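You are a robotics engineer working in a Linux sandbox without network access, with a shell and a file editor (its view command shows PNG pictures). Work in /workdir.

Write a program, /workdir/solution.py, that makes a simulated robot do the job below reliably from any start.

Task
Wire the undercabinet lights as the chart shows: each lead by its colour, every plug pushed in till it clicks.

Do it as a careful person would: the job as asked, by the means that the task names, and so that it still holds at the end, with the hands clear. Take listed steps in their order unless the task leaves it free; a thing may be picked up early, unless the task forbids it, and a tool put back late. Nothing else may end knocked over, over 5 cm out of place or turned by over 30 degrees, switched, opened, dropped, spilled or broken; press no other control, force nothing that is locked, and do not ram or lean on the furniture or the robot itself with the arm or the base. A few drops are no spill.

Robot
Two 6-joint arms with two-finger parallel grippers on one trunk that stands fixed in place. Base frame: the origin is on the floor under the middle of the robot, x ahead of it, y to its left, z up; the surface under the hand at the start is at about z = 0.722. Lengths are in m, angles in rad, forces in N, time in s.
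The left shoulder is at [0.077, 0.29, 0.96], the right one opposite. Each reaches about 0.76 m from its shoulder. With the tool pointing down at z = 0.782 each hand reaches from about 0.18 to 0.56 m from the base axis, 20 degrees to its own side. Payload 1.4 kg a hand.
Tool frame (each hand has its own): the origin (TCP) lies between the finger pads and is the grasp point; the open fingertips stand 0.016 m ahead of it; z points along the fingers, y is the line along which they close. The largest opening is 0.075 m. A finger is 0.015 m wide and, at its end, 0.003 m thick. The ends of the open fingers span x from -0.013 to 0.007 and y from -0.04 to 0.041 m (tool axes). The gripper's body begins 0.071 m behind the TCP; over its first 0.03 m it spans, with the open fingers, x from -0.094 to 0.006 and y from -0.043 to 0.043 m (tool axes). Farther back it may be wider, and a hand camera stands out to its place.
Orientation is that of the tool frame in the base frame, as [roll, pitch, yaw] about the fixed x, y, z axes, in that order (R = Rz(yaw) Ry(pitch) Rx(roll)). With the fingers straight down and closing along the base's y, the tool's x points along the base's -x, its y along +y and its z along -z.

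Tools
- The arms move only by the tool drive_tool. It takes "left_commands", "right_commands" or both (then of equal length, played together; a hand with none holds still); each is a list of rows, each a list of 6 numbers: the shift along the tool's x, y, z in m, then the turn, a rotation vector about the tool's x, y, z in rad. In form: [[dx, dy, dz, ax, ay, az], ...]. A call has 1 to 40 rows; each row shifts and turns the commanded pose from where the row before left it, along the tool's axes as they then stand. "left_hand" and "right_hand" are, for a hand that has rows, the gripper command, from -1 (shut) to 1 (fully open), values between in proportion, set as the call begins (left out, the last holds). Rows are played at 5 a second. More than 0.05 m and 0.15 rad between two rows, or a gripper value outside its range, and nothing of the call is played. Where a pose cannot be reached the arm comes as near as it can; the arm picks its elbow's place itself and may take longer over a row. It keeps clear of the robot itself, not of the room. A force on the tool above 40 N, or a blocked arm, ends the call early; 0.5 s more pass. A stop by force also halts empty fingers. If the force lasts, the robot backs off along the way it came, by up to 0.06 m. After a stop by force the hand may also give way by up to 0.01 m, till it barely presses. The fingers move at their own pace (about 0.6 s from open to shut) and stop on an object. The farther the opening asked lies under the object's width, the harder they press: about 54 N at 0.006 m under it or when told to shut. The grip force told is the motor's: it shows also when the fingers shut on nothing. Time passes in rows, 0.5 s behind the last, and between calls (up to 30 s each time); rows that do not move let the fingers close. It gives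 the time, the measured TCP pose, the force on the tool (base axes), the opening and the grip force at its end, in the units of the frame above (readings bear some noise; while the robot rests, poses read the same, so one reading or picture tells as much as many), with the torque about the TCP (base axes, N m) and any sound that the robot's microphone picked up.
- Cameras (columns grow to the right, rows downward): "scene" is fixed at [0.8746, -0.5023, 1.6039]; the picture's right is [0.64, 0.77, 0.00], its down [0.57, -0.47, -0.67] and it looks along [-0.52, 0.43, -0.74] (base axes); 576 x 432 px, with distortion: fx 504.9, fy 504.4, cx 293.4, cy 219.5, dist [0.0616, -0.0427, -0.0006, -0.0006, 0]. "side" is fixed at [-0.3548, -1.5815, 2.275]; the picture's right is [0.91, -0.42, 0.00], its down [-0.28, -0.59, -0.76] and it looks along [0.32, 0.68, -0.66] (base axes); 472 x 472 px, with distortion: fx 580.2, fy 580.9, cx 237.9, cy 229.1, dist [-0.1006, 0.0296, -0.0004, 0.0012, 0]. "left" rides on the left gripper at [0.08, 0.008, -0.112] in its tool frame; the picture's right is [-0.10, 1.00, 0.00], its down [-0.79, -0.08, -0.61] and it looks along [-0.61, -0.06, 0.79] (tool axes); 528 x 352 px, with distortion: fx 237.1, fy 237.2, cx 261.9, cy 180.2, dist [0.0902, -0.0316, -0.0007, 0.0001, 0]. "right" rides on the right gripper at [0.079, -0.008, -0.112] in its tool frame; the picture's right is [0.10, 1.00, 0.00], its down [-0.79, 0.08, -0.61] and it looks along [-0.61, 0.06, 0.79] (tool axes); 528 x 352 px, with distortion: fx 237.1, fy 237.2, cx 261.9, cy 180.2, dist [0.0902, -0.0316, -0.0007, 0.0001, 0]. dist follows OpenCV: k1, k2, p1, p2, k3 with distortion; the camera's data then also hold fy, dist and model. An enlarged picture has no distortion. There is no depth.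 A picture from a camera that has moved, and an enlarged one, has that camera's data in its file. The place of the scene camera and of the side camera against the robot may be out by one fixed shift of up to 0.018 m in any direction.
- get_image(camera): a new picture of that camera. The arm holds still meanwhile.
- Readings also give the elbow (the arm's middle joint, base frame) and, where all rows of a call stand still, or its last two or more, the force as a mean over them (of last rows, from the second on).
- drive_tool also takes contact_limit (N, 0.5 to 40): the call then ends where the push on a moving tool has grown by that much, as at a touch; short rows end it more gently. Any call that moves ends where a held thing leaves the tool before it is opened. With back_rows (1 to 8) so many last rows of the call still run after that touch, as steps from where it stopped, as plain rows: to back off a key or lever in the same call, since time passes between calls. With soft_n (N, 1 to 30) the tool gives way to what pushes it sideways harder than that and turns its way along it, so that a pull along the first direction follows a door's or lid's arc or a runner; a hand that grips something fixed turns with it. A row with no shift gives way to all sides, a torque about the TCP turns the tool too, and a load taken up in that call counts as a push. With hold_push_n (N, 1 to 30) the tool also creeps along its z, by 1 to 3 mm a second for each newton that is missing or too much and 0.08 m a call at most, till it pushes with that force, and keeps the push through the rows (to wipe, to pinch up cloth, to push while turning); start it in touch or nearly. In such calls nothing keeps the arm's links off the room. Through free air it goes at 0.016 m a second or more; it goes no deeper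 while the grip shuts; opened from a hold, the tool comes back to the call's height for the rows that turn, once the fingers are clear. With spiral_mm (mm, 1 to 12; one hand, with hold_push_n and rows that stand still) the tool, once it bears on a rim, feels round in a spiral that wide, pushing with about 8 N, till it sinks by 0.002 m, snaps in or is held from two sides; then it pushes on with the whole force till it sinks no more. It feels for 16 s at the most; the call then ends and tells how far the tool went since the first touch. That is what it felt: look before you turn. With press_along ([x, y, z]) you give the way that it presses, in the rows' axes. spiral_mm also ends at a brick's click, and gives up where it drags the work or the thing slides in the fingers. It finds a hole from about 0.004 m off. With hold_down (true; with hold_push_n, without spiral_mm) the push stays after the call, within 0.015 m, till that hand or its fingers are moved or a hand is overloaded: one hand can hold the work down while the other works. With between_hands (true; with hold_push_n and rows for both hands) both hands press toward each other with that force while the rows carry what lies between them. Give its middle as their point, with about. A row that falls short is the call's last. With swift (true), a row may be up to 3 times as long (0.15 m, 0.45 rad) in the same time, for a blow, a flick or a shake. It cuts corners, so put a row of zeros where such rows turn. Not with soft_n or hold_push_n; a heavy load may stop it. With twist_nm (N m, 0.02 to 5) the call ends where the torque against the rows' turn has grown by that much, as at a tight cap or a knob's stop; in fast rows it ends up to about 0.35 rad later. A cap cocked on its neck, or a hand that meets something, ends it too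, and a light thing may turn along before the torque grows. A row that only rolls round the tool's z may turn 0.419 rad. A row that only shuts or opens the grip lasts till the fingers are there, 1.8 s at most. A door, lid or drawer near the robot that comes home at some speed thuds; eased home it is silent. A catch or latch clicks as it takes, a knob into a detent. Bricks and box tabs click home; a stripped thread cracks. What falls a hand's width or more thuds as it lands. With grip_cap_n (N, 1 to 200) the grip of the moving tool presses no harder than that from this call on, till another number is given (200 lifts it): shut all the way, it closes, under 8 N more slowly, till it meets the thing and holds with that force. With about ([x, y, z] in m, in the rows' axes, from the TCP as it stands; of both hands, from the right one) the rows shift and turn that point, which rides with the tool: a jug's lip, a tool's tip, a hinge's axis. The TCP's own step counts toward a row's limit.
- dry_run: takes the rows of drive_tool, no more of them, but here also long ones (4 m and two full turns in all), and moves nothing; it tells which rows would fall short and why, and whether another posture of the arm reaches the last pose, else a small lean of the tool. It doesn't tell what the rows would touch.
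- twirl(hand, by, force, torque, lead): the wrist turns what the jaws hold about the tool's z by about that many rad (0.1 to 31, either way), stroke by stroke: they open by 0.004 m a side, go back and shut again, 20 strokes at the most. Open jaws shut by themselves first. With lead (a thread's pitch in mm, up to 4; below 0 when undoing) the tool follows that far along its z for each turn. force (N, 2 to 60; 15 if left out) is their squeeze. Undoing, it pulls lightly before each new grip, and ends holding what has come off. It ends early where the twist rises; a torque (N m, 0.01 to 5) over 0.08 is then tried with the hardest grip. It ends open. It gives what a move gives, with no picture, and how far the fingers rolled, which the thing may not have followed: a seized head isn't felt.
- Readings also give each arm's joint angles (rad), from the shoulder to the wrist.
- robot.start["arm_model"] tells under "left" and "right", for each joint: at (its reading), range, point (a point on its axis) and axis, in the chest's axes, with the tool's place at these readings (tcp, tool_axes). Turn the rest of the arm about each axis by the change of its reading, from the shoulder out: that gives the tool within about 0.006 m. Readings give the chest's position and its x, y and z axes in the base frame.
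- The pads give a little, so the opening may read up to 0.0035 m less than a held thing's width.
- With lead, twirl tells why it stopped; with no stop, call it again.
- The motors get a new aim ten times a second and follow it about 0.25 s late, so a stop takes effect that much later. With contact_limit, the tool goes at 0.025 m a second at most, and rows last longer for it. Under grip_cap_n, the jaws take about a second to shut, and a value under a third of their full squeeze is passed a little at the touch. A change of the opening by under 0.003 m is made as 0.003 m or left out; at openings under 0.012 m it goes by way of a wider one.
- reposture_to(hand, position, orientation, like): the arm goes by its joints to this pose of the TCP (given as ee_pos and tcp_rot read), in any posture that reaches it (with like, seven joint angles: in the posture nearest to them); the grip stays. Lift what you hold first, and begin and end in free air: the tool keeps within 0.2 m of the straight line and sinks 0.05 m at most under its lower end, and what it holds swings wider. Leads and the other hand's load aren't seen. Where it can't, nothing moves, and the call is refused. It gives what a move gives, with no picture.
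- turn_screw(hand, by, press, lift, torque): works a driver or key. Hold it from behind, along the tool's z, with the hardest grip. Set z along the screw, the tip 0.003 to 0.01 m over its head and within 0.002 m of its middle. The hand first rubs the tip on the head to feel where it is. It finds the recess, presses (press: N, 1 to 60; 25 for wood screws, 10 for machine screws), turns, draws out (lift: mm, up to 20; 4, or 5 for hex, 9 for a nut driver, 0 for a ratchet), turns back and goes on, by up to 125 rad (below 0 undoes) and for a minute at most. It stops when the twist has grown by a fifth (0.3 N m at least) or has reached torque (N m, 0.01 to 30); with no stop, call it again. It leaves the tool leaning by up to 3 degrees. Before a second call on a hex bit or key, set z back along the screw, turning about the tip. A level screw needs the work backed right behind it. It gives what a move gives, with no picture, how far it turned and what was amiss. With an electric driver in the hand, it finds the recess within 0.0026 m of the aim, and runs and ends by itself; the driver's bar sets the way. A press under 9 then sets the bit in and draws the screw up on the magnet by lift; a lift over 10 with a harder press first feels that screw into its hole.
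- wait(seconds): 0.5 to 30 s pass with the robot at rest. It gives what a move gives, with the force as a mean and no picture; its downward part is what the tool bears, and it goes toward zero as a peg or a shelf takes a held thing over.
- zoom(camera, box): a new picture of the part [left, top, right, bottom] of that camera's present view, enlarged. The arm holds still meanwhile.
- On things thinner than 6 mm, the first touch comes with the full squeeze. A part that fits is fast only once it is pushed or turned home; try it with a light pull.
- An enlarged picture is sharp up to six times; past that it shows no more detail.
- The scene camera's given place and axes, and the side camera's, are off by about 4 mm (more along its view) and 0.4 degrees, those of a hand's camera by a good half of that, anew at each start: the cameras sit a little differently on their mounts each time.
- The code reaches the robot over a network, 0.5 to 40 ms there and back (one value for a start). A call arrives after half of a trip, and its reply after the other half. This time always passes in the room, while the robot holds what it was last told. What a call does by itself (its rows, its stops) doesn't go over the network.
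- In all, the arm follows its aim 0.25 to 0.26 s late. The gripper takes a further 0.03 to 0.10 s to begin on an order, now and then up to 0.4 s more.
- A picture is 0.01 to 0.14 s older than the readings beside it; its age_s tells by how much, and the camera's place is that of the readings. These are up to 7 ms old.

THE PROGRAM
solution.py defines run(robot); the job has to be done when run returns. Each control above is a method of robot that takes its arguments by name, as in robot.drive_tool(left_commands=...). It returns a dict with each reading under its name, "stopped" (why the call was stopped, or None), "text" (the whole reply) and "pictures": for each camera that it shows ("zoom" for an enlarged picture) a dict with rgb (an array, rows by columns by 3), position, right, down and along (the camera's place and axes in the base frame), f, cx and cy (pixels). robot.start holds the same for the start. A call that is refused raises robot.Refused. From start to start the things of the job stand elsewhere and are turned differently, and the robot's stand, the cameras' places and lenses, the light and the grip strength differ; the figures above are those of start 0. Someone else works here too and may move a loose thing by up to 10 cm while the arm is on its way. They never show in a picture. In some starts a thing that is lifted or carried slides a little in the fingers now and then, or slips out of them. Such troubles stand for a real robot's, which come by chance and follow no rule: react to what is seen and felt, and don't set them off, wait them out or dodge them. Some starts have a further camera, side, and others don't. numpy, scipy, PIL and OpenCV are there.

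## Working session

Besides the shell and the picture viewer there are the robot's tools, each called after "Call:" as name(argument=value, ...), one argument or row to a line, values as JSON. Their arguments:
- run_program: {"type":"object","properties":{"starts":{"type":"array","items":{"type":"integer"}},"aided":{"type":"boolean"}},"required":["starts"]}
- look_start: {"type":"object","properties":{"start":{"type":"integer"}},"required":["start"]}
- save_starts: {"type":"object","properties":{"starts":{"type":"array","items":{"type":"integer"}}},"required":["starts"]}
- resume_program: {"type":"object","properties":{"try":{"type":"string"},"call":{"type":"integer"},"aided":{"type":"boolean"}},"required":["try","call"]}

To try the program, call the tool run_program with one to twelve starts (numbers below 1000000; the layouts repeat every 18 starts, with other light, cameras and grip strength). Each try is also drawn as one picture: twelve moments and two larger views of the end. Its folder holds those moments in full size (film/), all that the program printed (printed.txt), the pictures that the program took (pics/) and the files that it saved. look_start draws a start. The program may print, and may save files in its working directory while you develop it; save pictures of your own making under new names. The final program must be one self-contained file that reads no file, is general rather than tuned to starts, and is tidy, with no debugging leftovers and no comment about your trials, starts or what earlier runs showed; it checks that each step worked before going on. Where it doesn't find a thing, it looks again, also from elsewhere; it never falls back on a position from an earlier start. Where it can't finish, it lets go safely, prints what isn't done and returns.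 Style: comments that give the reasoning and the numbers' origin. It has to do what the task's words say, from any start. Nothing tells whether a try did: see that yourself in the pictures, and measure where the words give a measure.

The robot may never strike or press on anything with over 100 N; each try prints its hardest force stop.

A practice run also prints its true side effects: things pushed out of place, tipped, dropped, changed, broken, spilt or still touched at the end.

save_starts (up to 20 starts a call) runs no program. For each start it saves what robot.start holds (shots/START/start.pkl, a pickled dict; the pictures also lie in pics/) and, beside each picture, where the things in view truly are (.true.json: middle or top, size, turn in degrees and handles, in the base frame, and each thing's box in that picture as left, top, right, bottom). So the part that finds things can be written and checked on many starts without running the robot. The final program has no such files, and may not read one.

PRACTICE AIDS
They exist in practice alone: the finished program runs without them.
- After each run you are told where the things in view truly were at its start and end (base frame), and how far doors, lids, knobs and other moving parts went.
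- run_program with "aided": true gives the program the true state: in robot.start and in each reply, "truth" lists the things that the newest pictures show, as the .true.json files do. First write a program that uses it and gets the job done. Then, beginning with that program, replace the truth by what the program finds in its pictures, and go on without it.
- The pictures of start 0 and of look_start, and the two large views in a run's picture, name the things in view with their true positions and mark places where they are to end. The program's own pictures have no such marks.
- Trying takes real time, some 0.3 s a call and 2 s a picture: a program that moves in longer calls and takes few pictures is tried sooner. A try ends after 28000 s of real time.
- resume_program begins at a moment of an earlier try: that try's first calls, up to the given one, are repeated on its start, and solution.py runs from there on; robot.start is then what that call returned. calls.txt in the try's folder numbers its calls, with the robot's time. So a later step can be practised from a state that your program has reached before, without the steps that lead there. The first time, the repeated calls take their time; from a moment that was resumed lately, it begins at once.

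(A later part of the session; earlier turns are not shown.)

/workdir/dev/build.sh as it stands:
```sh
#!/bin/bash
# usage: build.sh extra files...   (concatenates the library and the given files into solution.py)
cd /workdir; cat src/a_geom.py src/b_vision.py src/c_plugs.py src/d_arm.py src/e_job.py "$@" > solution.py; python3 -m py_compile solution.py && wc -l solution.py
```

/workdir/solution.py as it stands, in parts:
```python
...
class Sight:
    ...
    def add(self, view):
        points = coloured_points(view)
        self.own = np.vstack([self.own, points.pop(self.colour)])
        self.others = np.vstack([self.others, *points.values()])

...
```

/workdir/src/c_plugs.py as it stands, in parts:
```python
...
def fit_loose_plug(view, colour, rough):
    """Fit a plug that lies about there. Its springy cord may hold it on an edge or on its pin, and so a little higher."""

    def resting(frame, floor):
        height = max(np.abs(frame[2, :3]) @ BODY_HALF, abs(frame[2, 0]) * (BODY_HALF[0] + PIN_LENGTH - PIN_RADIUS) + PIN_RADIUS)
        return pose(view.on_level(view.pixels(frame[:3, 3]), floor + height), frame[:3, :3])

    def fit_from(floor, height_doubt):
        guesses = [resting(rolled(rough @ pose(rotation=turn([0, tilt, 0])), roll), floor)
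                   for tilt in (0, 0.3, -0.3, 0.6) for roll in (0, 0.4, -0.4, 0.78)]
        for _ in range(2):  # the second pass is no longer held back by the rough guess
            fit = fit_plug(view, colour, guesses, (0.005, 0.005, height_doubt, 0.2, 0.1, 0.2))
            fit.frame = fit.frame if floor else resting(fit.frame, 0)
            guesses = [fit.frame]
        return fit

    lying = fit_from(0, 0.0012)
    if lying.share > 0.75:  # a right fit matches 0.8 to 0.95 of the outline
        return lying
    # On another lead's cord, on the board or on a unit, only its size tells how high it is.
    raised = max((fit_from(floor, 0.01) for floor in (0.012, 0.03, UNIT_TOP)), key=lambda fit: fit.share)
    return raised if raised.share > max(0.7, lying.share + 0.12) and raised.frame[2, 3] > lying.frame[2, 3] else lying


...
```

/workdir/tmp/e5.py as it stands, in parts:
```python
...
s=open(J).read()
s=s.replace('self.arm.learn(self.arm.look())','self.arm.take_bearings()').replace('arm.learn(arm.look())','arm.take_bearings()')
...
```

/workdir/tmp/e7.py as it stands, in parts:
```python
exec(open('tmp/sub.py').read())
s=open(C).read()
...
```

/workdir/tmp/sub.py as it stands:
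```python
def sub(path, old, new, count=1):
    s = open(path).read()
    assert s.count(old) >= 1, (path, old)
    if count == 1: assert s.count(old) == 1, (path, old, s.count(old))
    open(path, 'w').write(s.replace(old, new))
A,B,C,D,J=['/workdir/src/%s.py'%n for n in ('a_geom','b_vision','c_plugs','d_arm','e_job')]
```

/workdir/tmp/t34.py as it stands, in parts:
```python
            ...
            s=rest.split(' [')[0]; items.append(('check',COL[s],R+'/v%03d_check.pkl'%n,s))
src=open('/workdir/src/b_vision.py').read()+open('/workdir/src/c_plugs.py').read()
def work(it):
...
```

```bash
cd /workdir && sed -n 1,360p src/e_job.py
```

```text
# ---------------------------------------------------------------------------
# Grips
# ---------------------------------------------------------------------------

LYING = BODY_HALF[2]  # the height of a plug's axis on the table
TOUCHING, SEATED = -BODY_HALF[0] - PIN_LENGTH, -BODY_HALF[0]  # x of a plug's middle at the face and when home
HOVER = 0.045  # how far from a grip the hand stops for its last look
OVER = 0.016  # the last stretch is straight down, from where the fingertips are just over the plug
OPENINGS = (0.032, 0.027, 0.022)  # the narrowest leaves 4 mm on either side of a plug
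MOST_PUSH = 22  # beyond this the command leads the soft wrist so far that the arm counts as blocked


def at_socket(socket, x, roll=0.0):
    return pose((x, SOCKET_Y[socket], SOCKET_Z), turn([roll, 0, 0]))


def grip_on_plug(backward, pitch):
    """The tool's pose in the plug's frame. A forward grip has the camera on the cord's side.

    The fingertips end 1.5 mm above the plug's underside. In a forward grip they are 5 mm behind its
    middle, so that the fingers, which widen upward, stay clear of the socket's face.
    """
    tool = hand_pose((0, 0, 0), math.pi if backward else 0, pitch)
    corners = place(tool, [(0.006, 0, 0.016), (-0.007, 0, 0.016)])
    along = 0 if backward else -0.005
    return shifted(tool, [along - corners[:, 0].mean(), 0, 0.0015 - LYING - corners[:, 2].min()])


def clear_of(boxes, tool, opening, margin):
    """Whether the fingers, with the gap between them, keep off the boxes, and the rest of the hand off the table too."""
    sections = np.vstack([np.linspace(FINGER_END, FINGER_ROOT, 9), FINGER_RACK])
    points = place(tool, [(x, y * (opening / 2 + thickness), z) for front, back, thickness, z in sections
                          for x in np.linspace(front, back, 7) for y in np.linspace(-1, 1, 9)])
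    balls, radii = place(tool, HAND_BALLS[:, :3]), HAND_BALLS[:, 3]
    return (balls[:, 2] > radii).all() and all(
        gap_to_box(points, low - margin, high + margin).min() > 0 and (gap_to_box(balls, low, high) > radii).all()
        for low, high, *_ in boxes)


class Grips:
    """Chooses how an arm takes a plug. seated names the sockets that have their plug."""

    def __init__(self, arm, seated):
        self.arm = arm
        # A plug that is in, with its boot and the stiff start of its cord, bars the way to the table under it.
        self.boxes = BOXES + [(np.array([-0.05, SOCKET_Y[socket] - 0.008, 0]), np.array([0, SOCKET_Y[socket] + 0.008, 0.043]))
                              for socket in seated]

    def hover(self, tool):
        """The pose before and after a grip: back along the fingers, or straight up where the robot is in the way."""
        back = tool @ pose((0, 0, -HOVER))
        return back if self.arm.reaches(back) and not self.arm.cramped(back) else shifted(tool, (0, 0, HOVER))

    def possible(self, tool, opening=OPENINGS[-1]):
        return (clear_of(self.boxes, tool, opening, 0.003) and self.arm.reaches(tool)
                and self.arm.reaches(self.hover(tool)) and self.arm.reaches(shifted(tool, (0, 0, OVER)), margin=0.03))

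    def opening(self, tool, points):
        """The widest opening at which the fingertips come down inside of these table points and off the boxes."""
        tips = place(tool, (0, 0, 0.016))
        local = place(inverse(flat(*tips, hand_angles(tool)[0])), np.c_[points, np.zeros(len(points))])
        room = np.abs(local[np.abs(local[:, 0]) < 0.011, 1]).min(initial=1)
        return next((opening for opening in OPENINGS
                     if opening / 2 + 0.005 < room and clear_of(self.boxes, tool, opening, 0.003)), OPENINGS[-1])

    def rolls(self, socket, held):
        """The rolls about the plug's axis with which the arm can push it home, as (awkwardness, roll), the best first.

        Rolling the wrist toward the shoulder stretches the reach across the robot's middle. It also bends the
        elbow, which is worth it: within 0.8 rad of straight, a millimetre of reach takes a wide swing of it.
        """
        arm, options = self.arm, []
        for roll in -SIDES[arm.side] * np.array([0, 0.15, 0.3, 0.45]):
            gate, home = (at_socket(socket, x, roll) @ inverse(held) for x in (-0.06, SEATED))
            pressed, joints = arm.pressing(home, place(home, held[:3, 3]), MOST_PUSH)
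            # The fingers' hulls are about 2 mm too large at the front.
            if arm.reaches(gate, home, margin=0.1) and arm.allows(pressed, joints, 0.03) and clear_of(BOXES, home, 0.013, -0.002):
                options.append((abs(roll) + max(0, 0.8 - joints[ELBOW]), roll))
                if joints[ELBOW] > 0.8:
                    break
        return sorted(options)

    def roll(self, socket, held):
        options = self.rolls(socket, held)
        return options[0][1] if options else None

    def for_plugging(self, plug, socket):
        """The forward grip in which the plug can be picked up and then pushed in most easily, or None."""
        options = []
        for pitch in (0.45, 0.55, 0.37, 0.62):
            grip = grip_on_plug(False, pitch)
            if self.possible(upright(plug) @ grip):
                options += [(awkwardness + 0.01 * len(options), pitch) for awkwardness, _ in self.rolls(socket, inverse(grip))[:1]]
            if options and min(options)[0] < 0.05:
                break
        return grip_on_plug(False, min(options)[1]) if options else None

    def for_turning(self, plug):
        """Any grip that reaches the plug, or None. A backward one suits a plug that points at the robot."""
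        for backward in (True, False):
            for pitch in (-0.15, 0, -0.3, 0.15, 0.3, -0.45, 0.45, 0.6):
                grip = grip_on_plug(backward, pitch)
                if self.possible(upright(plug) @ grip):
                    return grip
        return None


def cord_at(cord, spot):
    """The cord's frame at its point nearest to spot, with x either way along it. None at a crossing or a speck."""
    nearest = cord[np.linalg.norm(cord - spot, axis=1).argmin()]
    piece = cord[np.linalg.norm(cord - nearest, axis=1) < 0.012]
    if len(piece) < 8:
        return None
    spreads, axes = np.linalg.eigh(np.cov(piece.T))
    return flat(*piece.mean(0), LYING, math.atan2(axes[1, 1], axes[0, 1])) if spreads[1] > 5 * spreads[0] else None


# ---------------------------------------------------------------------------
# Pushing a plug in
# ---------------------------------------------------------------------------


def in_hand(arm, colour, held):
    """The plug's pose in the tool frame, from a close look, and that view. It may have slid in the fingers."""
    view = arm.look(place(arm.tool, held[:3, 3] + 0.008 * held[:3, 0]), 3.5)
    # A plug that is held by two edges shows its roll in the opening: 14 mm (cos + sin), less the pads' 1.1 mm.
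    roll = float(np.interp(arm.width, (0.0135, 0.0172, 0.018, 0.0187), (0, 0.4, 0.52, 0.78)))
    moves = [(0, 0, 0)] + [(x, z, tilt) for x, z in ((0, 0), (-0.005, 0), (0.005, 0), (0, 0.004)) for tilt in (-0.3, 0, 0.3)]
    guesses = [rolled(held @ pose((x, 0, z), turn([0, tilt, 0])), angle) for x, z, tilt in moves for angle in {roll, -roll}]
    fit = fit_plug(View(view.picture, view.mount), colour, guesses, (0.002, 0.001, 0.002, 0.01 + roll / 4, 0.08, 0.01), True)
    say("inhand", mm(difference(fit.frame, held)), fit.count, round(fit.share, 2), arm.width); keep("held", view, [arm.tool @ fit.frame])  #D
    if fit.share < 0.4:
        raise Trouble("the %s plug isn't in the fingers as it should be" % colour)
    return upright(fit.frame, held[:3, 1]), view


class Push:
    """One go at pushing a held plug into a socket. axis is the plug's pose with its middle at x = 0."""

    def __init__(self, arm, held, axis):
        self.arm, self.held, self.axis = arm, held, axis
        self.command, self.force = None, 0

    def tool_at(self, x):
        return shifted(self.axis, (x, 0, 0)) @ inverse(self.held)

    def report(self, text, plug=None):  #D
        say(text, mm(difference(self.arm.tool @ self.held if plug is None else plug, self.axis)), self.arm.force.round(1), extra(self.arm.reply))  #D

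    def drive(self, commands):
        start = self.arm.read if self.command is None else self.command
        if self.arm.drive(commands, start=start, rest=1):
            self.command = commands[-1]
        else:  # a stop sets the command back to where the arm is
            self.command, self.force = None, 0

    def press(self, force, ahead=0.0005):
        """Change the push, with the unloaded aim a little ahead of where the plug has got to."""
        tool = self.tool_at((self.arm.tool @ self.held)[0, 3] + ahead)
        goal = self.arm.pressing(tool, place(tool, self.held[:3, 3]), force)[0]
        start, self.force = self.arm.read if self.command is None else self.command, force
        self.drive([nudged(start, difference(goal, start) / 2), goal])
        self.report("push %.0f" % force)  #D

    def approach(self):
        """Bring the pin to the face in steps that all go forward, so that the joints' play stays taken up."""
        for x in (-0.036, -0.032, -0.029):
            self.arm.move(self.tool_at(x), rest=1)
        self.arm.take_bearings()
        self.report("gate2")  #D
        self.arm.move(self.tool_at(-0.026), self.tool_at(TOUCHING + 0.0024), rest=1)
        self.report("touch")  #D

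    def find_hole(self):
        """Press lightly; if the pin stays on the face, rub it round about. Tells whether it has sunk in.

        The hole takes the pin from less than 1 mm off. Height is what the camera judges worst and where the
        arm is stiff, so the pin is rubbed up and down while a softer pull draws it to either side.
        """
        for size in (0, 0.0035, 0.005):
            self.press(2 if size == 0 else 6)
            self.press(4)
            if size and self.command is not None:
                phases = np.arange(1, 40) * 2 * math.pi / 39
                self.drive([shifted(self.command, size * np.array([0, 1.5 * math.sin(a), math.sin(5 * a)])) for a in phases])
                self.report("rub")  #D
            self.press(6)
            self.press(8)
            plug = self.arm.measure(self.held)
            self.report("DEPTH %g" % size, plug)  #D
            if plug[0, 3] > TOUCHING + 0.002:  # it sinks about 4.5 mm before it meets the catch
                return True
        return False

    def press_home(self, last=MOST_PUSH):
        """Push ever harder, till a little past the click. Gives the last force."""
        while self.force < last:
            self.press(self.force + 2)
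            if "snap" in self.arm.sounds:
                last = min(last, self.force + 4)
            if self.command is None:
                break
        return last

    def relax(self):
        for force in self.force * np.array([0.6, 0.25, 0]):
            if self.command is not None:
                self.press(force, min(-0.001, SEATED - (self.arm.tool @ self.held)[0, 3]))


# ---------------------------------------------------------------------------
# The job
# ---------------------------------------------------------------------------

SIDES = {"left": 1, "right": -1}
# TCP places (x, y on the arm's side) for looking over the table. From the first two the camera sees the
# strip between the table's front and the board past the fingers; the others fill in and go farther afield.
OUTLOOKS = ((-0.165, 0.14), (-0.13, 0.45), (-0.19, 0.33), (-0.05, 0.4), (-0.165, -0.05), (-0.15, 0.6))


def find_board(robot):
    """The board's frame in the base frame. The median of three cameras outvotes one that an arm blinds."""
    frames = [locate_board(robot.start["pictures"][camera]).frame for camera in ("scene", "left", "right")]
    x, y, heading = np.median([(frame[0, 3], frame[1, 3], heading_of(frame)) for frame in frames], 0)
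    return flat(x, y, TABLE_HEIGHT, heading)


def side_of(colour):
    return "left" if SOCKET_Y[CHART[colour][1]] > 0 else "right"


def nearest_distance(points, spot):
    return np.linalg.norm(np.reshape(points, (-1, 2)) - spot[:2], axis=1).min(initial=1)


class Sight:
    """What a look over the table showed: a lead's loose plugs, and the points under it and under the others."""

    def __init__(self, colour, seated):
        self.colour, self.plugs, self.own = colour, [], np.zeros((0, 2))
        self.others = np.reshape([(x, SOCKET_Y[socket]) for socket in seated for x in (-0.02, -0.035, -0.05)], (-1, 2))

    def add(self, view):
        points = coloured_points(view)
        self.own = np.vstack([self.own, points.pop(self.colour)])
        self.others = np.vstack([self.others, *points.values()])

    def places(self):
        return [plug[:2, 3] for plug in self.plugs]

    def crowding(self, spot):
        """By how much the other leads come nearer to that spot than the 6 cm that fingers and a springing plug need."""
        return max(0, 0.06 - nearest_distance(self.others, spot))


class Job:
    def __init__(self, robot):
        self.robot = robot
        board = find_board(robot)
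        say("board", show(board))  #D
        self.arms = {side: Arm(robot, side, board) for side in SIDES}
        self.calibrated = set()
        self.seated = {}  # the sockets that have their plug, with the force that pushed it home
        self.confirmed = {}  # for each of these, whether the last look showed its plug home
        self.arm = None  # the arm at work
        self.held = None  # the pose, in its tool frame, of the plug that it carries

    @property
    def grips(self):
        return Grips(self.arm, self.seated)

    def open_sockets(self, colour):
        return [socket for socket in CHART[colour] if socket not in self.seated]

    # -- getting ready

    def park(self, arm):
        arm.travel(arm.from_base @ hand_pose((0.29, 0.45 * SIDES[arm.side], 0.93), 0.5 * SIDES[arm.side]))

    def use(self, side):
        """Give the table to that arm."""
        if self.arm is not self.arms[side]:
            self.park(self.arms["left" if side == "right" else "right"])
            self.arm = self.arms[side]
        if side not in self.calibrated:
            self.calibrate()
            self.calibrated.add(side)

    def calibrate(self):
        """Learn the arm's errors from views of the board in postures like those of the job."""
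        arm, sign = self.arm, SIDES[self.arm.side]
        pictures = [self.robot.start["pictures"][arm.side]]
        for y, heading in ((0.42, 1), (0.35, -1), (0.25, 0)):  # turned aside, the camera has bare table behind the tips
            arm.travel(arm.from_base @ hand_pose((0.29, y * sign, 0.92), heading * sign), opening=MAX_OPENING)
            pictures.append(arm.look().picture)
        mount = mount_from_fingertips(pictures, arm.mount, arm.width)
        say("mount", None if mount is None else mm(difference(mount, arm.mount)))  #D
        arm.mount = arm.mount if mount is None else mount
        learnt = 0
        for x, y, z, heading, pitch in ((-0.12, 0.12, 0.2, 0, 0.1), (-0.11, 0.27, 0.14, -0.8, 0.2), (-0.09, 0.12, 0.13, 0.7, 0.1),
                                        (-0.07, 0.12, 0.11, 0, 0.45), (-0.06, 0.31, 0.11, -1.6, 0)):
            arm.travel(arm.above(hand_pose((x, y * sign, z), heading * sign, pitch), z))
            learnt += arm.take_bearings()
        if learnt < 3:
            raise Trouble("the %s camera doesn't find the board" % arm.side)

    # -- finding plugs

    def close_view(self, around, magnify):
        """An enlarged view without the gripper and the plugs that are already in their sockets."""
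        view = self.arm.look(around, magnify)
        view.hide_gripper(view.mount, self.arm.width)
        for socket in self.seated:
            view.hide(place(at_socket(socket, SEATED), box_corners(-BODY_HALF - 0.004, BODY_HALF + 0.004)))
        return view

    def spot(self, colour, near, magnify):
        """A close look at a plug that seems to lie about there. Gives its pose or None, and the view."""
        view = self.close_view(near[:3, 3], magnify)
        for rough in sorted(spot_plugs(view, colour), key=lambda rough: math.dist(rough[:2, 3], near[:2, 3])) + [upright(near)]:
            if math.dist(rough[:2, 3], near[:2, 3]) < 0.06:  # seen aslant, a raised plug seems farther off
                fit = fit_loose_plug(view, colour, rough)
                say("spot", colour, show(near)[[0, 1, 3]], show(fit.frame), fit.count, round(fit.share, 2)); keep("spot", view, [fit.frame], False)  #D
                if fit.share > 0.5 and fit.count > 50 and math.dist(fit.frame[:2, 3], near[:2, 3]) < 0.025:
                    return fit.frame, view
        say("no plug at", show(near)[[0, 1, 3]]); keep("gone", view, [], False)  #D
        return None, view

    def survey(self, colour):
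        """Look over the arm's side of the table, and farther afield till all of the lead's loose plugs are seen."""
        arm, sight, count = self.arm, Sight(colour, self.seated), len(self.open_sockets(colour))
        for index, (x, y) in enumerate(OUTLOOKS):
            if index >= 2 and len(sight.plugs) >= count:
                break
            y *= SIDES[arm.side]
            arm.travel(arm.above(hand_pose((x, y, 0.28)), 0.28), opening=0)
            arm.take_bearings()
            view = self.close_view((x + 0.065, y, 0), 2)
            sight.add(view)
            keep("survey", view, [], False)  #D
            for rough in spot_plugs(view, colour):
                if len(sight.plugs) < count and nearest_distance(sight.places(), rough[:3, 3]) > 0.014:
                    plug = self.spot(colour, rough, 5)[0]
                    if plug is not None and nearest_distance(sight.places(), plug[:3, 3]) > 0.012:
                        sight.plugs.append(plug)
        sight.plugs.sort(key=lambda plug: SIDES[arm.side] * plug[1, 3])
        say("SURVEY", colour, *[show(p) for p in sight.plugs], "truth", *truth_plugs(self.robot.last, arm, colour))  #D
        return sight

    # -- picking up and putting down

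    def close_on(self, tool, opening):
        """Come down to that pose along the fingers' faces, but no lower than the table, and shut them."""
        up = np.array([0, 0, 1]) - tool[2, 1] * tool[:3, 1]
        tips = place(tool, [(x, y * (opening / 2 + 0.003), 0.016) for x in (0.006, -0.007) for y in (-1, 1)])
        tool = shifted(tool, up * max(0, -0.0005 - tips[:, 2].min()))
        arm, over = self.arm, shifted(tool, OVER * up)
        arm.move(over, step=0.015, rest=2, opening=opening)
```

```bash
cd /workdir && sed -n 361,720p src/e_job.py; cat dev/dbg.py; cat tmp/t3.py
```

```text
        arm.settle(over)
        if math.dist(arm.tool[:3, 3], over[:3, 3]) > 0.006:  # a finger would come down on the plug
            raise Trouble("the %s hand doesn't get to where it is sent" % arm.side)
        say("over", mm(difference(arm.tool, over)), "room", round(arm.room(arm.read), 3), "elbow", arm.joints[ELBOW])  #D
        in_the_air = arm.force[2]
        arm.move(tool, step=0.008, rest=1)
        arm.settle(tool, in_the_air + 6)
        for _ in range(4):
            if arm.force[2] > in_the_air + 6:  # fingertips that press on the table can't slide shut
                say("backing off", arm.force[2], in_the_air)  #D
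                arm.move(shifted(arm.tool, 0.0015 * up), rest=1)
        arm.move(opening=0, rest=4)
        say("closed", arm.width, mm(difference(arm.tool, tool)), arm.force.round(1), opening)  #D

    def pick(self, colour, plug, choose):
        """Take a plug in the grip that choose gives for its pose. A close look from over it has the last word."""
        arm = self.arm
        for _ in range(3):
            seen, grip = plug, choose(plug)
            if grip is None:
                raise Trouble("no grip suits the %s plug as it lies" % colour)
            arm.travel(self.grips.hover(upright(seen) @ grip), opening=OPENINGS[0])
            plug, view = self.spot(colour, seen, 2.5)
            if plug is None:
                raise Trouble("the %s plug isn't where it was seen" % colour)
            as_seen = plug[:3, 0] @ seen[:3, 0] > math.cos(0.35) and math.dist(plug[:3, 3], seen[:3, 3]) < 0.012
            if as_seen and self.grips.possible(upright(plug) @ grip):
                break
        view.hide(place(plug, box_corners(-BODY_HALF - 0.0015, BODY_HALF + 0.0015)))
        # The cord's twist may hold a plug on an edge. The fingers press it flat from 0.3 rad off; for the rest
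        # the hand rolls with it.
        roll = np.sign(edge_roll(plug)) * np.clip(1.5 * (abs(edge_roll(plug)) - 0.15), 0, 0.5)
        say("edge roll", round(edge_roll(plug), 2), round(roll, 2))  #D
        plug = upright(plug)
        plug = next((rolled(plug, part * roll) for part in (1, 0.6) if self.grips.possible(rolled(plug, part * roll) @ grip)), plug)
        opening = self.grips.opening(plug @ grip, np.vstack(list(coloured_points(view).values())))
        self.close_on(plug @ grip, min(opening, OPENINGS[1]) if abs(roll) > 0.2 else opening)
        # The opening reads 13 mm on the flat sides and 17 to 19 mm on two edges. A cord beside the plug adds 2 mm.
        if not (0.0115 < arm.width < 0.0142 or 0.0165 < arm.width < 0.0195):
            raise Trouble("the fingers closed on something other than the %s plug alone" % colour)
        self.held = inverse(arm.tool) @ plug
        self.held[1, 3] = 0  # the fingers centre it
        self.draw_clear()

    def draw_clear(self):
        """Draw the held plug out from under those in the sockets, which it would hook on its way up."""
        x, y, _ = place(self.arm.tool, self.held[:3, 3])
        goal = shifted(self.arm.tool, (-0.08 - x, 0, 0.004))
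        if x > -0.08 and any(abs(y - SOCKET_Y[socket]) < 0.04 for socket in self.seated) and self.arm.reaches(goal):
            self.arm.move(goal, step=0.01, rest=0)

    def lost_end(self, sight):
        """Where the cord runs out of sight, over the table's edge or onto the board, as the pose of a plug."""
        known = sight.places() + [(-0.03, SOCKET_Y[socket]) for socket in CHART[sight.colour] if socket in self.seated]
        ends = []
        for point in sight.own[::3]:
            around = sight.own[np.linalg.norm(sight.own - point, axis=1) < 0.03]
            if len(around) >= 20 and nearest_distance(known, point) > 0.07:
                ends.append((point, point - around.mean(0)))  # at an end the cord lies all to one side
        if not ends:
            raise Trouble("a %s plug and its cord are out of sight" % sight.colour)
        point, way = max(ends, key=lambda end: np.linalg.norm(end[1]))
        return flat(*point, LYING, math.atan2(way[1], way[0]))

    def pick_by_cord(self, sight, plug):
        """Take the cord as near as may be behind a plug that the fingers can't get at."""
        arm, behind = self.arm, place(plug, (-0.04, 0, 0))
        for spot in sorted(sight.own[::2], key=lambda point: math.dist(point, behind[:2])):
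            free = nearest_distance(sight.others, spot) > 0.018 and nearest_distance(sight.places(), spot) > 0.034
            cord = cord_at(sight.own, spot) if free and spot[0] > TABLE_FRONT + 0.015 else None
            if cord is None or math.dist(spot, behind[:2]) > 0.12:
                continue
            if cord[:3, 0] @ (plug[:3, 3] - cord[:3, 3]) < 0:
                cord = cord @ flat(0, 0, 0, math.pi)
            grip = self.grips.for_turning(cord)
            if grip is not None:
                break
        else:
            raise Trouble("no grip reaches a %s plug or its cord" % sight.colour)
        arm.travel(self.grips.hover(cord @ grip), opening=OPENINGS[0])
        view = self.close_view(cord[:3, 3], 2)
        points = coloured_points(view)[sight.colour]
        keep("cord", view, [cord], False)  #D
        again = cord_at(points, cord[:2, 3]) if nearest_distance(points, cord[:3, 3]) < 0.03 else None
        if again is None:
            raise Trouble("the %s cord doesn't lie as it was seen" % sight.colour)
        # A cord is thin, so the fingertips go right down to the table.
        tool = shifted(cord, again[:3, 3] - cord[:3, 3] - [0, 0, 0.0015]) @ grip
        self.close_on(tool, self.grips.opening(tool, sight.others))
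        if not 0.001 < arm.width < 0.006:
            raise Trouble("the fingers didn't close on the %s cord alone" % sight.colour)
        self.held = inverse(arm.tool) @ flat(*plug[:2, 3], LYING, heading_of(plug))
        self.draw_clear()

    def set_down(self, goal):
        arm, tool = self.arm, shifted(goal, [0, 0, 0.002]) @ inverse(self.held)
        arm.move(shifted(tool, [0, 0, 0.015]))
        arm.move(tool, step=0.008)
        self.release()

    def release(self):
        """Open and rise, and feel that nothing has come along: a plug that its cord twists can jam between open fingers."""
        arm, low, self.held = self.arm, self.arm.tool, None
        for widest in (0.04, 0.055, 0.07):
            arm.move(low, rest=0)
            arm.grip(next((opening for opening in np.linspace(widest, OPENINGS[1], 4)
                           if clear_of(self.grips.boxes, low, opening, 0.003)), OPENINGS[1]))
            arm.move(arm.above(low, low[2, 3] + 0.05), rest=0)
            if arm.grip(0) < 0.001:
                return
            say("CAME ALONG", arm.width)  #D
        arm.move(low, rest=0)
        raise Trouble("something stays in the %s hand" % arm.side)

    # -- turning plugs toward the board

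    def landing(self, sight, way, cost):
        """The cheapest place where the held plug can be set down so that it can then be plugged in.

        The wrist's roll lets a backward grip bring the pin to about 1 rad from straight away from the
        shoulder, and no nearer; way tells to which side.
        """
        arm, socket = self.arm, self.open_sockets(sight.colour)[0]
        spots = [np.array([x, SIDES[arm.side] * y]) for x in (-0.11, -0.085, -0.135) for y in np.arange(0.04, 0.5, 0.03)]
        for spot in sorted(spots, key=lambda spot: cost(spot) + 0.1 * abs(spot[0] + 0.11) + sight.crowding(spot)):
            for offset in (0, 1.0, 1.15, 1.3, 1.45):
                goal = flat(*spot, LYING, arm.azimuth(spot) + way * offset)
                outcomes = goal, nudged(goal, [-0.008, 0, 0, 0, 0, -0.1 * way])  # a plug that is let go springs back a little
                if self.grips.possible(goal @ inverse(self.held), OPENINGS[1]) and all(
                        self.grips.for_plugging(outcome, socket) is not None for outcome in outcomes):
                    say("landing", show(goal), way)  #D
                    return goal
        raise Trouble("there is no place to turn the %s plug" % sight.colour)

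    def swing(self, sight, way):
        """Turn a whole lead round: lift it by the held plug till it hangs, and lay it out toward way along y.

        The cord springs back to a U, so one plug can't be turned alone. Hanging, the U turns with the hand;
        the other plug comes down 0.13 to 0.2 m from the held one and then points at the board too.
        """
        arm = self.arm

        def cost(spot):
            """Near the sockets, with the other plug on free table and well away from the table's ends."""
            others = spot[1] - way * np.array([0.13, 0.165, 0.2])
            return 0.1 * abs(spot[1]) + np.mean([0.5 * sight.crowding((-0.06, y)) + max(0, abs(y) - 0.45) for y in others])

        goal = self.landing(sight, way, cost)
        tool = goal @ inverse(self.held)
        for x, z in itertools.product((-0.12, -0.1, -0.075), (0.48, 0.46)):  # a lead hangs 0.44 m from a level plug
            top = np.array([x, goal[1, 3] - 0.14 * way, z])
            azimuth = arm.azimuth(top)
            first = np.clip(arm.angles(arm.tool)[0], azimuth - 1.8, azimuth + 1.8)
            last = azimuth + wrapped(arm.angles(tool)[0] - azimuth)
            if arm.reaches(arm.leaning_out(top, first, 0.85), arm.leaning_out(top, last, 0.85), margin=0.02):
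                break
        else:
            raise Trouble("the %s arm can't lift the %s lead high enough" % (arm.side, sight.colour))
        arm.move(arm.above(arm.tool, 0.07), arm.leaning_out((arm.tool[:3, 3] + top) / 2, first, 0.25),
                 arm.leaning_out(top, first, 0.85), arm.leaning_out(top, last, 0.85), step=0.02, rest=8)
        snap(self.robot, "hang"); say("hang", showh(arm.tool), *truth_plugs(self.robot.last, arm, sight.colour))  #D
        low = arm.above(tool, 0.1)
        # Drawing back as the other plug touches down tips it over toward the board.
        arm.move(arm.leaning_out(top - [0.04, 0, 0.14], last, 0.5), low, step=0.02)
        self.set_down(goal)

    def shift(self, sight, plug):
        """Carry the held plug to a free place within the cord's easy reach of its other end."""
        arm = self.arm
        ends = [(-0.04, SOCKET_Y[socket]) for socket in CHART[sight.colour] if socket in self.seated]
        anchor = (ends + [other[:2, 3] for other in sight.plugs if other is not plug] + [plug[:2, 3]])[0]
        pointing = wrapped(heading_of(plug) - arm.azimuth(plug[:3, 3]))
        way = np.sign(pointing if abs(pointing) < 2.4 else plug[1, 3] - anchor[1]) or 1

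        def cost(spot):
            """Near where the plug lay, but not just there, where it was of no use."""
            return 0.3 * abs(math.dist(spot, plug[:2, 3]) - 0.04) + max(0, abs(math.dist(spot, anchor) - 0.18) - 0.06)

        goal = self.landing(sight, way, cost)
        arm.travel(arm.above(goal @ inverse(self.held), 0.06), 0.09)
        self.set_down(goal)

    # -- plugging in

    def line_up(self, colour, socket):
        """Stop with the pin 17 mm before the socket, and look at both from there."""
        arm, roll = self.arm, self.grips.roll(socket, self.held)
        if roll is not None:
            for x in (-0.062, -0.054, -0.047, -0.041):
                arm.move(at_socket(socket, x, roll) @ inverse(self.held), rest=1 + (x == -0.041))
            arm.take_bearings()
            self.held, view = in_hand(arm, colour, self.held)
            rolls = [option[1] for option in self.grips.rolls(socket, self.held)]
            roll = roll if roll in rolls else next(iter(rolls), None)
        if roll is None:
            raise Trouble("the %s arm can't push into %s in this grip" % (arm.side, socket))
        hole = fit_socket(view, socket)
        say("hole", socket, roll, ((hole.frame[:3, 3] - at_socket(socket, 0)[:3, 3]) * 1e3).round(2), hole.share)  #D
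        axis = pose(hole.frame[:3, 3], turn([roll, 0, 0])) if hole.share > 0.5 else at_socket(socket, 0, roll)
        # Colour bleeds outward in a picture, so the plug seems about 1 mm nearer, and so higher, than it is.
        return Push(arm, self.held, shifted(axis, (0, 0, 0.0009)))

    def plug_in(self, colour, socket):
        arm = self.arm
        before = at_socket(socket, -0.07, self.grips.roll(socket, self.held) or 0) @ inverse(self.held)
        arm.move(arm.above(arm.tool, 0.08), arm.above(before, 0.08), rest=0)
        for _ in range(3):
            push = self.line_up(colour, socket)
            arm.sounds = ""
            push.approach()
            force = push.press_home() if push.find_hole() else MOST_PUSH
            push.relax()
            plug = arm.measure(self.held)
            push.report("SEATED %s" % socket if "snap" in arm.sounds else "MISSED %s" % socket, plug)  #D
            if "snap" in arm.sounds or plug[0, 3] > SEATED - 0.001:
                self.seated[socket] = force
                self.let_go()
                return self.make_sure(colour, socket)
            arm.move(push.tool_at(-0.035), push.tool_at(-0.06), step=0.008)
        raise Trouble("the %s plug doesn't go into %s" % (colour, socket))

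    def let_go(self):
        self.arm.grip(OPENINGS[1])
        self.held = None
        self.arm.move(self.grips.hover(self.arm.tool), step=0.015, rest=0)

    def inspect(self, colour, socket):
        """Look down on a socket. Gives its plug's pose, or None; an open hole is noted as still to be done."""
        arm, home = self.arm, at_socket(socket, SEATED)
        arm.travel(arm.above(hand_pose((-0.07, home[1, 3], CRUISE_HEIGHT), 0, 0.1), CRUISE_HEIGHT), opening=0.06, rest=6)
        if not arm.take_bearings():
            return None
        view = arm.look(home[:3, 3], 3.5)
        view.hide_gripper(view.mount, arm.width)
        guesses = [rolled(shifted(home, (-out, 0, 0)), roll) for out in (0, 0.005) for roll in (0, 0.4, -0.4, 0.78)]
        fit = fit_plug(view, colour, guesses, (0.003, 0.0005, 0.0003, 0.2, 0.03, 0.03))
        say("INSPECT", socket, mm(difference(fit.frame, home)), round(fit.share, 2), "hole", fit_socket(view, socket).share, "truth", *truth_plugs(self.robot.last, arm, colour)); keep("check", view, [fit.frame])  #D
        if fit.share > 0.35:
            return fit.frame
        if fit_socket(view, socket).share > 0.5:
            del self.seated[socket]
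        return None

    def make_sure(self, colour, socket):
        """See that the plug's body is up against the face, and take it anew and push again if it isn't."""
        arm, plug = self.arm, self.inspect(colour, socket)
        if plug is not None and plug[0, 3] < SEATED - 0.0003:  # a plug that is home is seen at 0 to 1 mm past its place
            held = inverse(grip_on_plug(False, 0.55))
            push = Push(arm, held, at_socket(socket, 0, self.grips.roll(socket, held) or 0))
            arm.move(self.grips.hover(push.tool_at(plug[0, 3])), opening=OPENINGS[1])
            arm.take_bearings()
            self.close_on(push.tool_at(plug[0, 3]), OPENINGS[1])
            arm.sounds = ""
            push.press_home(self.seated[socket])
            push.relax()
            self.let_go()
            plug = self.inspect(colour, socket)
        # A latched plug that sits askew seems up to 1 mm out, one that only rests against the catch 5 mm.
        self.confirmed[socket] = plug is not None and plug[0, 3] > SEATED - 0.002

    # -- a lead

    def advance(self, colour, by_cord):
        """Look at a lead and take the next step with it."""
        self.use(side_of(colour))
        sockets, sight = self.open_sockets(colour), self.survey(colour)
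        plugs = sight.plugs
        facing_robot = len(sockets) == 2 and len(plugs) > 0 and np.mean([plug[0, 0] for plug in plugs]) < -0.5
        if not by_cord and not facing_robot:
            for plug, socket in zip(plugs, sockets):
                if self.grips.for_plugging(plug, socket) is not None:
                    self.pick(colour, plug, lambda lying: self.grips.for_plugging(lying, socket))
                    return self.plug_in(colour, socket)
        # Seen along its pin, a plug has the other to its left or right; the swing lays it out past that one.
        outward = SIDES[self.arm.side]
        ways = [-outward] * len(plugs)
        if len(plugs) == 2:
            ways = [-np.sign(place(inverse(upright(plug)), other[:3, 3])[1]) for plug, other in (plugs, plugs[::-1])]
        for way, plug in sorted(zip(ways, plugs), key=lambda entry: entry[0] * outward):
            if not by_cord and self.grips.for_turning(plug) is not None:
                self.pick(colour, plug, self.grips.for_turning)
                # Lifting the whole lead also fetches back an end that is out of sight.
                return self.swing(sight, way) if facing_robot or len(plugs) < len(sockets) else self.shift(sight, plug)
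        plug = plugs[0] if plugs else self.lost_end(sight)
        say("BY CORD", show(plug))  #D
        self.pick_by_cord(sight, plug)
        self.shift(sight, plug)

    def recover(self):
        """Put down what is still held, midway between the table's front and the board, and raise the hand."""
        arm = self.arm
        try:
            if self.held is not None and arm.grip(0) > 0.001:
                plug = arm.tool @ self.held
                arm.move(shifted(arm.tool, (min(0, -0.05 - plug[0, 3]), 0, 0)), step=0.01, rest=0)
                goal = flat(-0.11, plug[1, 3], LYING, heading_of(plug))
                arm.travel(arm.above(goal @ inverse(self.held), 0.06), 0.07)
                self.set_down(goal)
        except Trouble:
            pass  # then it is let go where it is
        self.held = None
        arm.grip(max(arm.width, OPENINGS[1]))
        arm.drive([shifted(arm.read, (0, 0, np.clip(CRUISE_HEIGHT - arm.tool[2, 3], 0, 0.06)))])

    def attempt(self, step, *arguments):
        """Run a step, and tell whether it went through."""
        try:
            step(*arguments)
            return True
        except (Trouble, self.robot.Refused) as trouble:
            print("Trying anew:", trouble)
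            say("TROUBLE", trouble); snap(self.robot, "trouble")  #D
            if self.arm is not None:
                self.recover()
            return False

    def wire(self, colour):
        """A lead takes three steps if all goes well. After two mishaps in a row it is moved by its cord."""
        mishaps = 0
        for _ in range(12):
            if self.open_sockets(colour):
                mishaps = 0 if self.attempt(self.advance, colour, mishaps % 3 == 2) else mishaps + 1

    def review(self, colour):
        self.use(side_of(colour))
        for socket in CHART[colour]:
            if socket in self.seated:
                self.make_sure(colour, socket)

    def run(self):
        # On each side the lead with the inner sockets goes first, so that the other is laid over its loop.
        order = sorted(CHART, key=lambda colour: (side_of(colour), abs(SOCKET_Y[CHART[colour][1]])))
        for _ in range(2):
            for colour in order:
                self.wire(colour)
            for colour in order[::-1]:
                self.attempt(self.review, colour)
            if len(self.seated) == len(SOCKET_Y):
                break
        if self.arm is not None:
            self.attempt(self.park, self.arm)
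        missing = ["%s in %s" % (colour, socket) for colour in CHART for socket in CHART[colour] if not self.confirmed.get(socket)]
        print("Not done, or not seen to be home: " + ", ".join(missing) if missing else "All eight plugs are in.")
        say("END", missing, CALLS); snap(self.robot, "end")  #D


def run(robot):
    robot = Counted(robot)  #D
    Job(robot).run()


# ---- development helpers
import pickle, time
np.set_printoptions(precision=4, suppress=True, linewidth=200)
LOG = open("log.txt", "w")
VIEWS = []
CALLS = [0]
def say(*a):
    print("[%d]" % CALLS[0], *a, file=LOG, flush=True)
def mm(t):
    t = np.asarray(t)
    return np.round(np.r_[t[:3] * 1e3, np.degrees(t[3:])], 1)
def show(T):
    return np.round(np.r_[T[:3, 3] * 1e3, np.degrees(Rotation.from_matrix(T[:3, :3]).as_euler("ZYX"))], 1)
def showh(T):
    return np.round(np.r_[T[:3, 3] * 1e3, np.degrees(hand_angles(T))], 1)
def extra(o):
    return ' / '.join(l for l in o['text'].split('\n') if not l.startswith(('left_', 'right_', 'chest', 'time_s', 'left joints', 'right joints')))
def keep(name, view, frames=(), board=True):
    im = np.ascontiguousarray(view.rgb[..., ::-1].astype(np.uint8))
    im = cv2.resize(im, None, fx=1.5, fy=1.5, interpolation=cv2.INTER_CUBIC)
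    def dots(P, c):
        for q in view.pixels(P):
            if np.abs(q).max() < 5000: cv2.circle(im, tuple(np.round((q + .5) * 1.5 - .5).astype(int).tolist()), 0, c, -1)
    if board: dots(board_outline(view, np.eye(4))[:, :3], (0, 0, 255))
    for f in frames:
        dots(place(f, plug_outline(view, f)[:, :3]), (255, 0, 255))
        dots(place(f, [(x, 0, 0) for x in np.linspace(0.014, 0.024, 8)]), (255, 255, 0))
    n = CALLS[0]
    cv2.imwrite("v%03d_%s.jpg" % (n, name), im, [cv2.IMWRITE_JPEG_QUALITY, 88])
    pic = {k: v for k, v in view.picture.items() if k != 'rgb'}
    pic['png'] = cv2.imencode('.png', view.picture['rgb'])[1].tobytes()
    pickle.dump(dict(name=name, picture=pic, camera=view.camera, mount=view.mount, frames=list(frames), width=getattr(view, 'width', None)), open("v%03d_%s.pkl" % (n, name), "wb"))
class Counted:
    """Counts the calls, so that the log's numbers match calls.txt."""
    def __init__(s, robot):
        s.r = robot; s.start = robot.start; s.Refused = robot.Refused; s.truth = {}
    def __getattr__(s, k):
        f = getattr(s.r, k)
        def g(**kw):
            CALLS[0] += 1
            o = f(**kw); s.last = o
            return o
        return g
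def snap(robot, name, camera='scene', box=None):
    o = robot.get_image(camera=camera) if box is None else robot.zoom(camera=camera, box=box)
    im = o['pictures'][camera if box is None else 'zoom']['rgb']
    cv2.imwrite('s%03d_%s.jpg' % (CALLS[0], name), im[..., ::-1])
    return o
def truth_plugs(o, arm, colour):
    out = []
    for t in o.get('truth', {}).get('things', []) if isinstance(o.get('truth'), dict) else o.get('truth', []):
        if t['name'] == colour + ' plug':
            out.append(np.r_[(place(arm.from_base, t['centre']) * 1e3).round(), t.get('yaw', 0), t.get('tilt', 0)])
    return out
exec(open('tmp/lib.py').read())
import os
for f in ['v479_spot','v485_gone','v518_gone','v532_gone','v562_gone','v634_spot','v636_spot','v512_gone','v526_gone']:
    v=loadv('runs/037_start56/%s.pkl'%f); v.hide_gripper(v.mount,v.width)
    t=time.time()
    for r in spot_plugs(v,'yellow'):
        fit=fit_loose_plug(v,'yellow',r)
        print(f,show(r)[:4],'->',show(fit.frame),fit.count,round(fit.share,2),round(time.time()-t,1))
```

```bash
cd /workdir && cat > tmp/e8.py <<'EOF'
exec(open('tmp/sub.py').read())
sub(C, '''    return raised if raised.share > max(0.7, lying.share + 0.12) and raised.frame[2, 3] > lying.frame[2, 3] else lying
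''', '''    # Size gives height only to about a centimetre, so less than that proves nothing.
    return raised if raised.share > max(0.8, lying.share + 0.12) and raised.frame[2, 3] > lying.frame[2, 3] + 0.01 else lying
''')
EOF
python3 tmp/e8.py && dev/build.sh dev/dbg.py && cat tmp/t4.py && timeout 550 python3 tmp/t4.py | grep '<<<' | head -30; python3 tmp/t3.py
```

```text
1747 solution.py
exec(open('tmp/lib.py').read())
import os,re
from multiprocessing import Pool
def one(a):
    f,c,sh=a
    v=loadv(f); v.hide_gripper(v.mount,v.width)
    old=v.frames[0]
    fit=fit_loose_plug(v,c,upright(pose(v.on_level(v.pixels(old[:3,3]),0.007),old[:3,:3])))
    return f,sh,show(old),show(fit.frame),round(fit.share,2)
jobs=[]
for d in sorted(glob.glob('runs/03[17]_start*')+glob.glob('runs/028_start*')):
    last={}
    for l in open(d+'/log.txt'):
        m=re.match(r'\[(\d+)\] spot (\w+) .* ([\d.]+)$',l)
        if m: last[int(m.group(1))]=(m.group(2),float(m.group(3)))
    jobs+=[(d+'/v%03d_spot.pkl'%n,c,s) for n,(c,s) in last.items() if 0.3<s<=0.75]
print(len(jobs))
for r in Pool(6).map(one,jobs): print(r[0][5:],*r[1:], '<<<' if r[3][2]-r[2][2]>3 else '')
028_start7/v446_spot.pkl 0.54 [ 319.7 -703.6   11.6   -3.3   12.1   68.7] [ 301.  -701.6   19.3  -23.6   51.4  -34.2] 0.64 <<<
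037_start56/v479_spot.pkl 0.72 [ -92.5 -137.5   10.1   47.9  -13.6   -1. ] [-100.7 -138.9   28.7   43.1    5.6   -7.3] 0.93 <<<
037_start56/v492_spot.pkl 0.74 [ -92.4 -137.7    9.7   47.7  -12.2   -0.8] [-101.  -139.    29.5   42.5    8.2   -7.6] 0.94 <<<
037_start56/v511_spot.pkl 0.73 [ -94.6 -136.9    8.8   47.3   -3.9    8.9] [-103.5 -138.3   30.4   43.8   11.2   -0.8] 0.93 <<<
037_start56/v525_spot.pkl 0.67 [ -94.5 -137.2    8.4   46.     2.7    8.4] [-103.3 -138.4   30.3   43.9   10.8   -0.6] 0.92 <<<
037_start56/v539_spot.pkl 0.66 [ -94.5 -137.1    8.2   46.2    1.8    8.6] [-103.4 -138.3   30.3   43.8   11.5   -0.7] 0.92 <<<
037_start56/v556_spot.pkl 0.71 [ -95.4 -136.3    8.4   48.5   -1.9   10.1] [-103.9 -137.4   29.3   45.1   11.2    0.3] 0.96 <<<
037_start56/v628_spot.pkl 0.72 [ -95.6 -136.3    8.6   47.2    3.1    9.4] [-104.  -137.4   29.5   45.    11.5    0.3] 0.94 <<<
037_start56/v634_spot.pkl 0.57 [ -91.2 -120.7   10.5   43.7    6.3  -24.4] [-105.1 -138.8   27.1   44.6   11.4   -0.6] 0.94 <<<
037_start56/v636_spot.pkl 0.58 [ -92.1 -124.     9.3   44.7    1.4   22.3] [-105.4 -138.    27.1   44.6   11.8   -0.8] 0.92 <<<
037_start59/v486_spot.pkl 0.62 [-158.  -387.6    7.6   43.9   -2.9   -0.2] [-159.2 -387.2   12.1   45.   -15.3  -18.8] 0.56 <<<
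v479_spot [ -92.  -138.     6.9   45. ] -> [-100.8 -138.9   28.8   43.1    5.8   -7.4] 127 0.92 0.3
v485_gone [ -74.  -104.     6.9   37.5] -> [-104.3 -139.7   28.1   41.8   11.1   -8.7] 136 0.98 0.5
v518_gone [ -80.  -108.     6.9   37.5] -> [-105.4 -139.3   27.4   43.4   11.    -1. ] 141 0.99 0.5
v532_gone [ -84.  -112.     6.9   37.5] -> [-105.1 -138.4   27.8   43.6   10.8   -1.5] 139 0.96 0.5
v562_gone [ -82.  -108.     6.9   37.5] -> [-105.5 -138.4   27.1   44.6   11.4   -0.4] 138 0.97 0.5
v634_spot [ -86.  -114.     6.9   45. ] -> [-105.1 -138.7   27.    44.6   11.4   -0.6] 138 0.95 0.3
v636_spot [ -92.  -124.     6.9   45. ] -> [-105.5 -138.3   27.4   44.3   11.8   -2. ] 132 0.88 0.4
```

```bash
cd /workdir && cat > dev/final.py <<'EOF'
"""Builds the final solution.py: the library without its debug lines."""
import re, sys
parts = ['a_geom', 'b_vision', 'c_plugs', 'd_arm', 'e_job']
text = ''.join(open('/workdir/src/%s.py' % p).read() for p in parts)
text = ''.join(l for l in text.splitlines(True) if not l.rstrip().endswith('#D'))
text = re.sub(r'\n\n\n+(    )', r'\n\n\1', text)
out = sys.argv[1] if len(sys.argv) > 1 else '/workdir/solution.py'
open(out, 'w').write(text.rstrip('\n') + '\n')
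compile(text, out, 'exec')
print(out, len(text.splitlines()), 'lines')
EOF
cat > dev/lint.py <<'EOF'
import ast, sys, builtins, re, collections
src = open(sys.argv[1]).read(); tree = ast.parse(src)
for i, l in enumerate(src.splitlines(), 1):
    if len(l) > 120: print('long', i, len(l), l.strip()[:70])
words = collections.Counter(re.findall(r'[A-Za-z_]\w*', src))
glob = set(dir(builtins))
for n in tree.body:
    if isinstance(n, (ast.FunctionDef, ast.ClassDef)): glob.add(n.name)
    elif isinstance(n, (ast.Import, ast.ImportFrom)): glob |= {a.asname or a.name for a in n.names}
    else: glob |= {m.id for m in ast.walk(n) if isinstance(m, ast.Name) and isinstance(m.ctx, ast.Store)}
used = {m.id for m in ast.walk(tree) if isinstance(m, ast.Name) and isinstance(m.ctx, ast.Load)} | {m.attr for m in ast.walk(tree) if isinstance(m, ast.Attribute) and isinstance(m.ctx, ast.Load)}
for g in glob - set(dir(builtins)) - used: print('unused global', g)
for m in ast.walk(tree):
    if isinstance(m, ast.Attribute) and isinstance(m.ctx, ast.Store) and m.attr not in used: print('unused attr', m.attr, m.lineno)
def funcs(n):
    for c in n.body:
        if isinstance(c, ast.FunctionDef): yield c
        elif isinstance(c, ast.ClassDef): yield from funcs(c)
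for f in funcs(tree):
    if f.name not in used and not f.name.startswith('__'): print('unused func', f.name)
    st = {m.id for m in ast.walk(f) if isinstance(m, ast.Name) and isinstance(m.ctx, ast.Store)} | {m.arg for m in ast.walk(f) if isinstance(m, ast.arg)} | {m.name for m in ast.walk(f) if isinstance(m, (ast.FunctionDef, ast.ExceptHandler)) and m is not f and m.name}
    ld = {m.id for m in ast.walk(f) if isinstance(m, ast.Name) and isinstance(m.ctx, ast.Load)}
    for v in st - ld - {'_', 'self'}: print('unused local', f.name, v)
    for v in ld - st - glob: print('UNDEFINED', f.name, v)
    if not ast.get_docstring(f) and f.end_lineno - f.lineno > 7: print('no docstring', f.name)
EOF
python3 dev/final.py tmp/final.py && python3 dev/lint.py tmp/final.py
```

```text
tmp/final.py 1657 lines
long 395 126 spread = (slide(sketch ** 2, seen) - sum_sketch ** 2 / area) * (slide(
long 469 124 boot.append(outline_rows(BOOT_RADII[0] * normals - BODY_HALF * [1, 0, 
long 528 122 """Fit a plug that lies about there. Its springy cord may hold it on a
long 531 128 height = max(np.abs(frame[2, :3]) @ BODY_HALF, abs(frame[2, 0]) * (BOD
long 549 125 return raised if raised.share > max(0.8, lying.share + 0.12) and raise
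long 605 139 cord = np.array([(-0.024 - 0.008 * math.cos(a), 0.008 * math.sin(a), z
long 612 125 rotations = [turn([0, 0, heading]) @ turn([0, tilt, 0]) for tilt in (0
long 908 121 readings += [self.chain(joints + (ahead - joints) * k / (skipped + 1))
long 959 126 raised = hand_pose(spot - inward * np.array([math.cos(azimuth), math.s
long 1010 121 """Whether the fingers, with the gap between them, keep off the boxes,
long 1026 126 self.boxes = BOXES + [(np.array([-0.05, SOCKET_Y[socket] - 0.008, 0]),
long 1057 130 if arm.reaches(gate, home, margin=0.1) and arm.allows(pressed, joints,
long 1073 131 options += [(awkwardness + 0.01 * len(options), pitch) for awkwardness
long 1108 125 moves = [(0, 0, 0)] + [(x, z, tilt) for x, z in ((0, 0), (-0.005, 0), 
long 1109 124 guesses = [rolled(held @ pose((x, 0, z), turn([0, tilt, 0])), angle) f
long 1110 125 fit = fit_plug(View(view.picture, view.mount), colour, guesses, (0.002
long 1158 125 self.drive([shifted(self.command, size * np.array([0, 1.5 * math.sin(a
long 1269 130 for x, y, z, heading, pitch in ((-0.12, 0.12, 0.2, 0, 0.1), (-0.11, 0.
long 1289 128 for rough in sorted(spot_plugs(view, colour), key=lambda rough: math.d
long 1354 132 plug = next((rolled(plug, part * roll) for part in (1, 0.6) if self.gr
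long 1420 124 """Open and rise, and feel that nothing has come along: a plug that it
long 1441 121 spots = [np.array([x, SIDES[arm.side] * y]) for x in (-0.11, -0.085, -
long 1445 126 outcomes = goal, nudged(goal, [-0.008, 0, 0, 0, 0, -0.1 * way])  # a p
long 1462 123 return 0.1 * abs(spot[1]) + np.mean([0.5 * sight.crowding((-0.06, y)) 
long 1543 121 arm.travel(arm.above(hand_pose((-0.07, home[1, 3], CRUISE_HEIGHT), 0, 
long 1652 131 missing = ["%s in %s" % (colour, socket) for colour in CHART for socke
unused global TILT
unused global MOUNT
no docstring __init__
no docstring __init__
no docstring board_outline
no docstring __init__
no docstring __init__
no docstring plug_in
no docstring run
```

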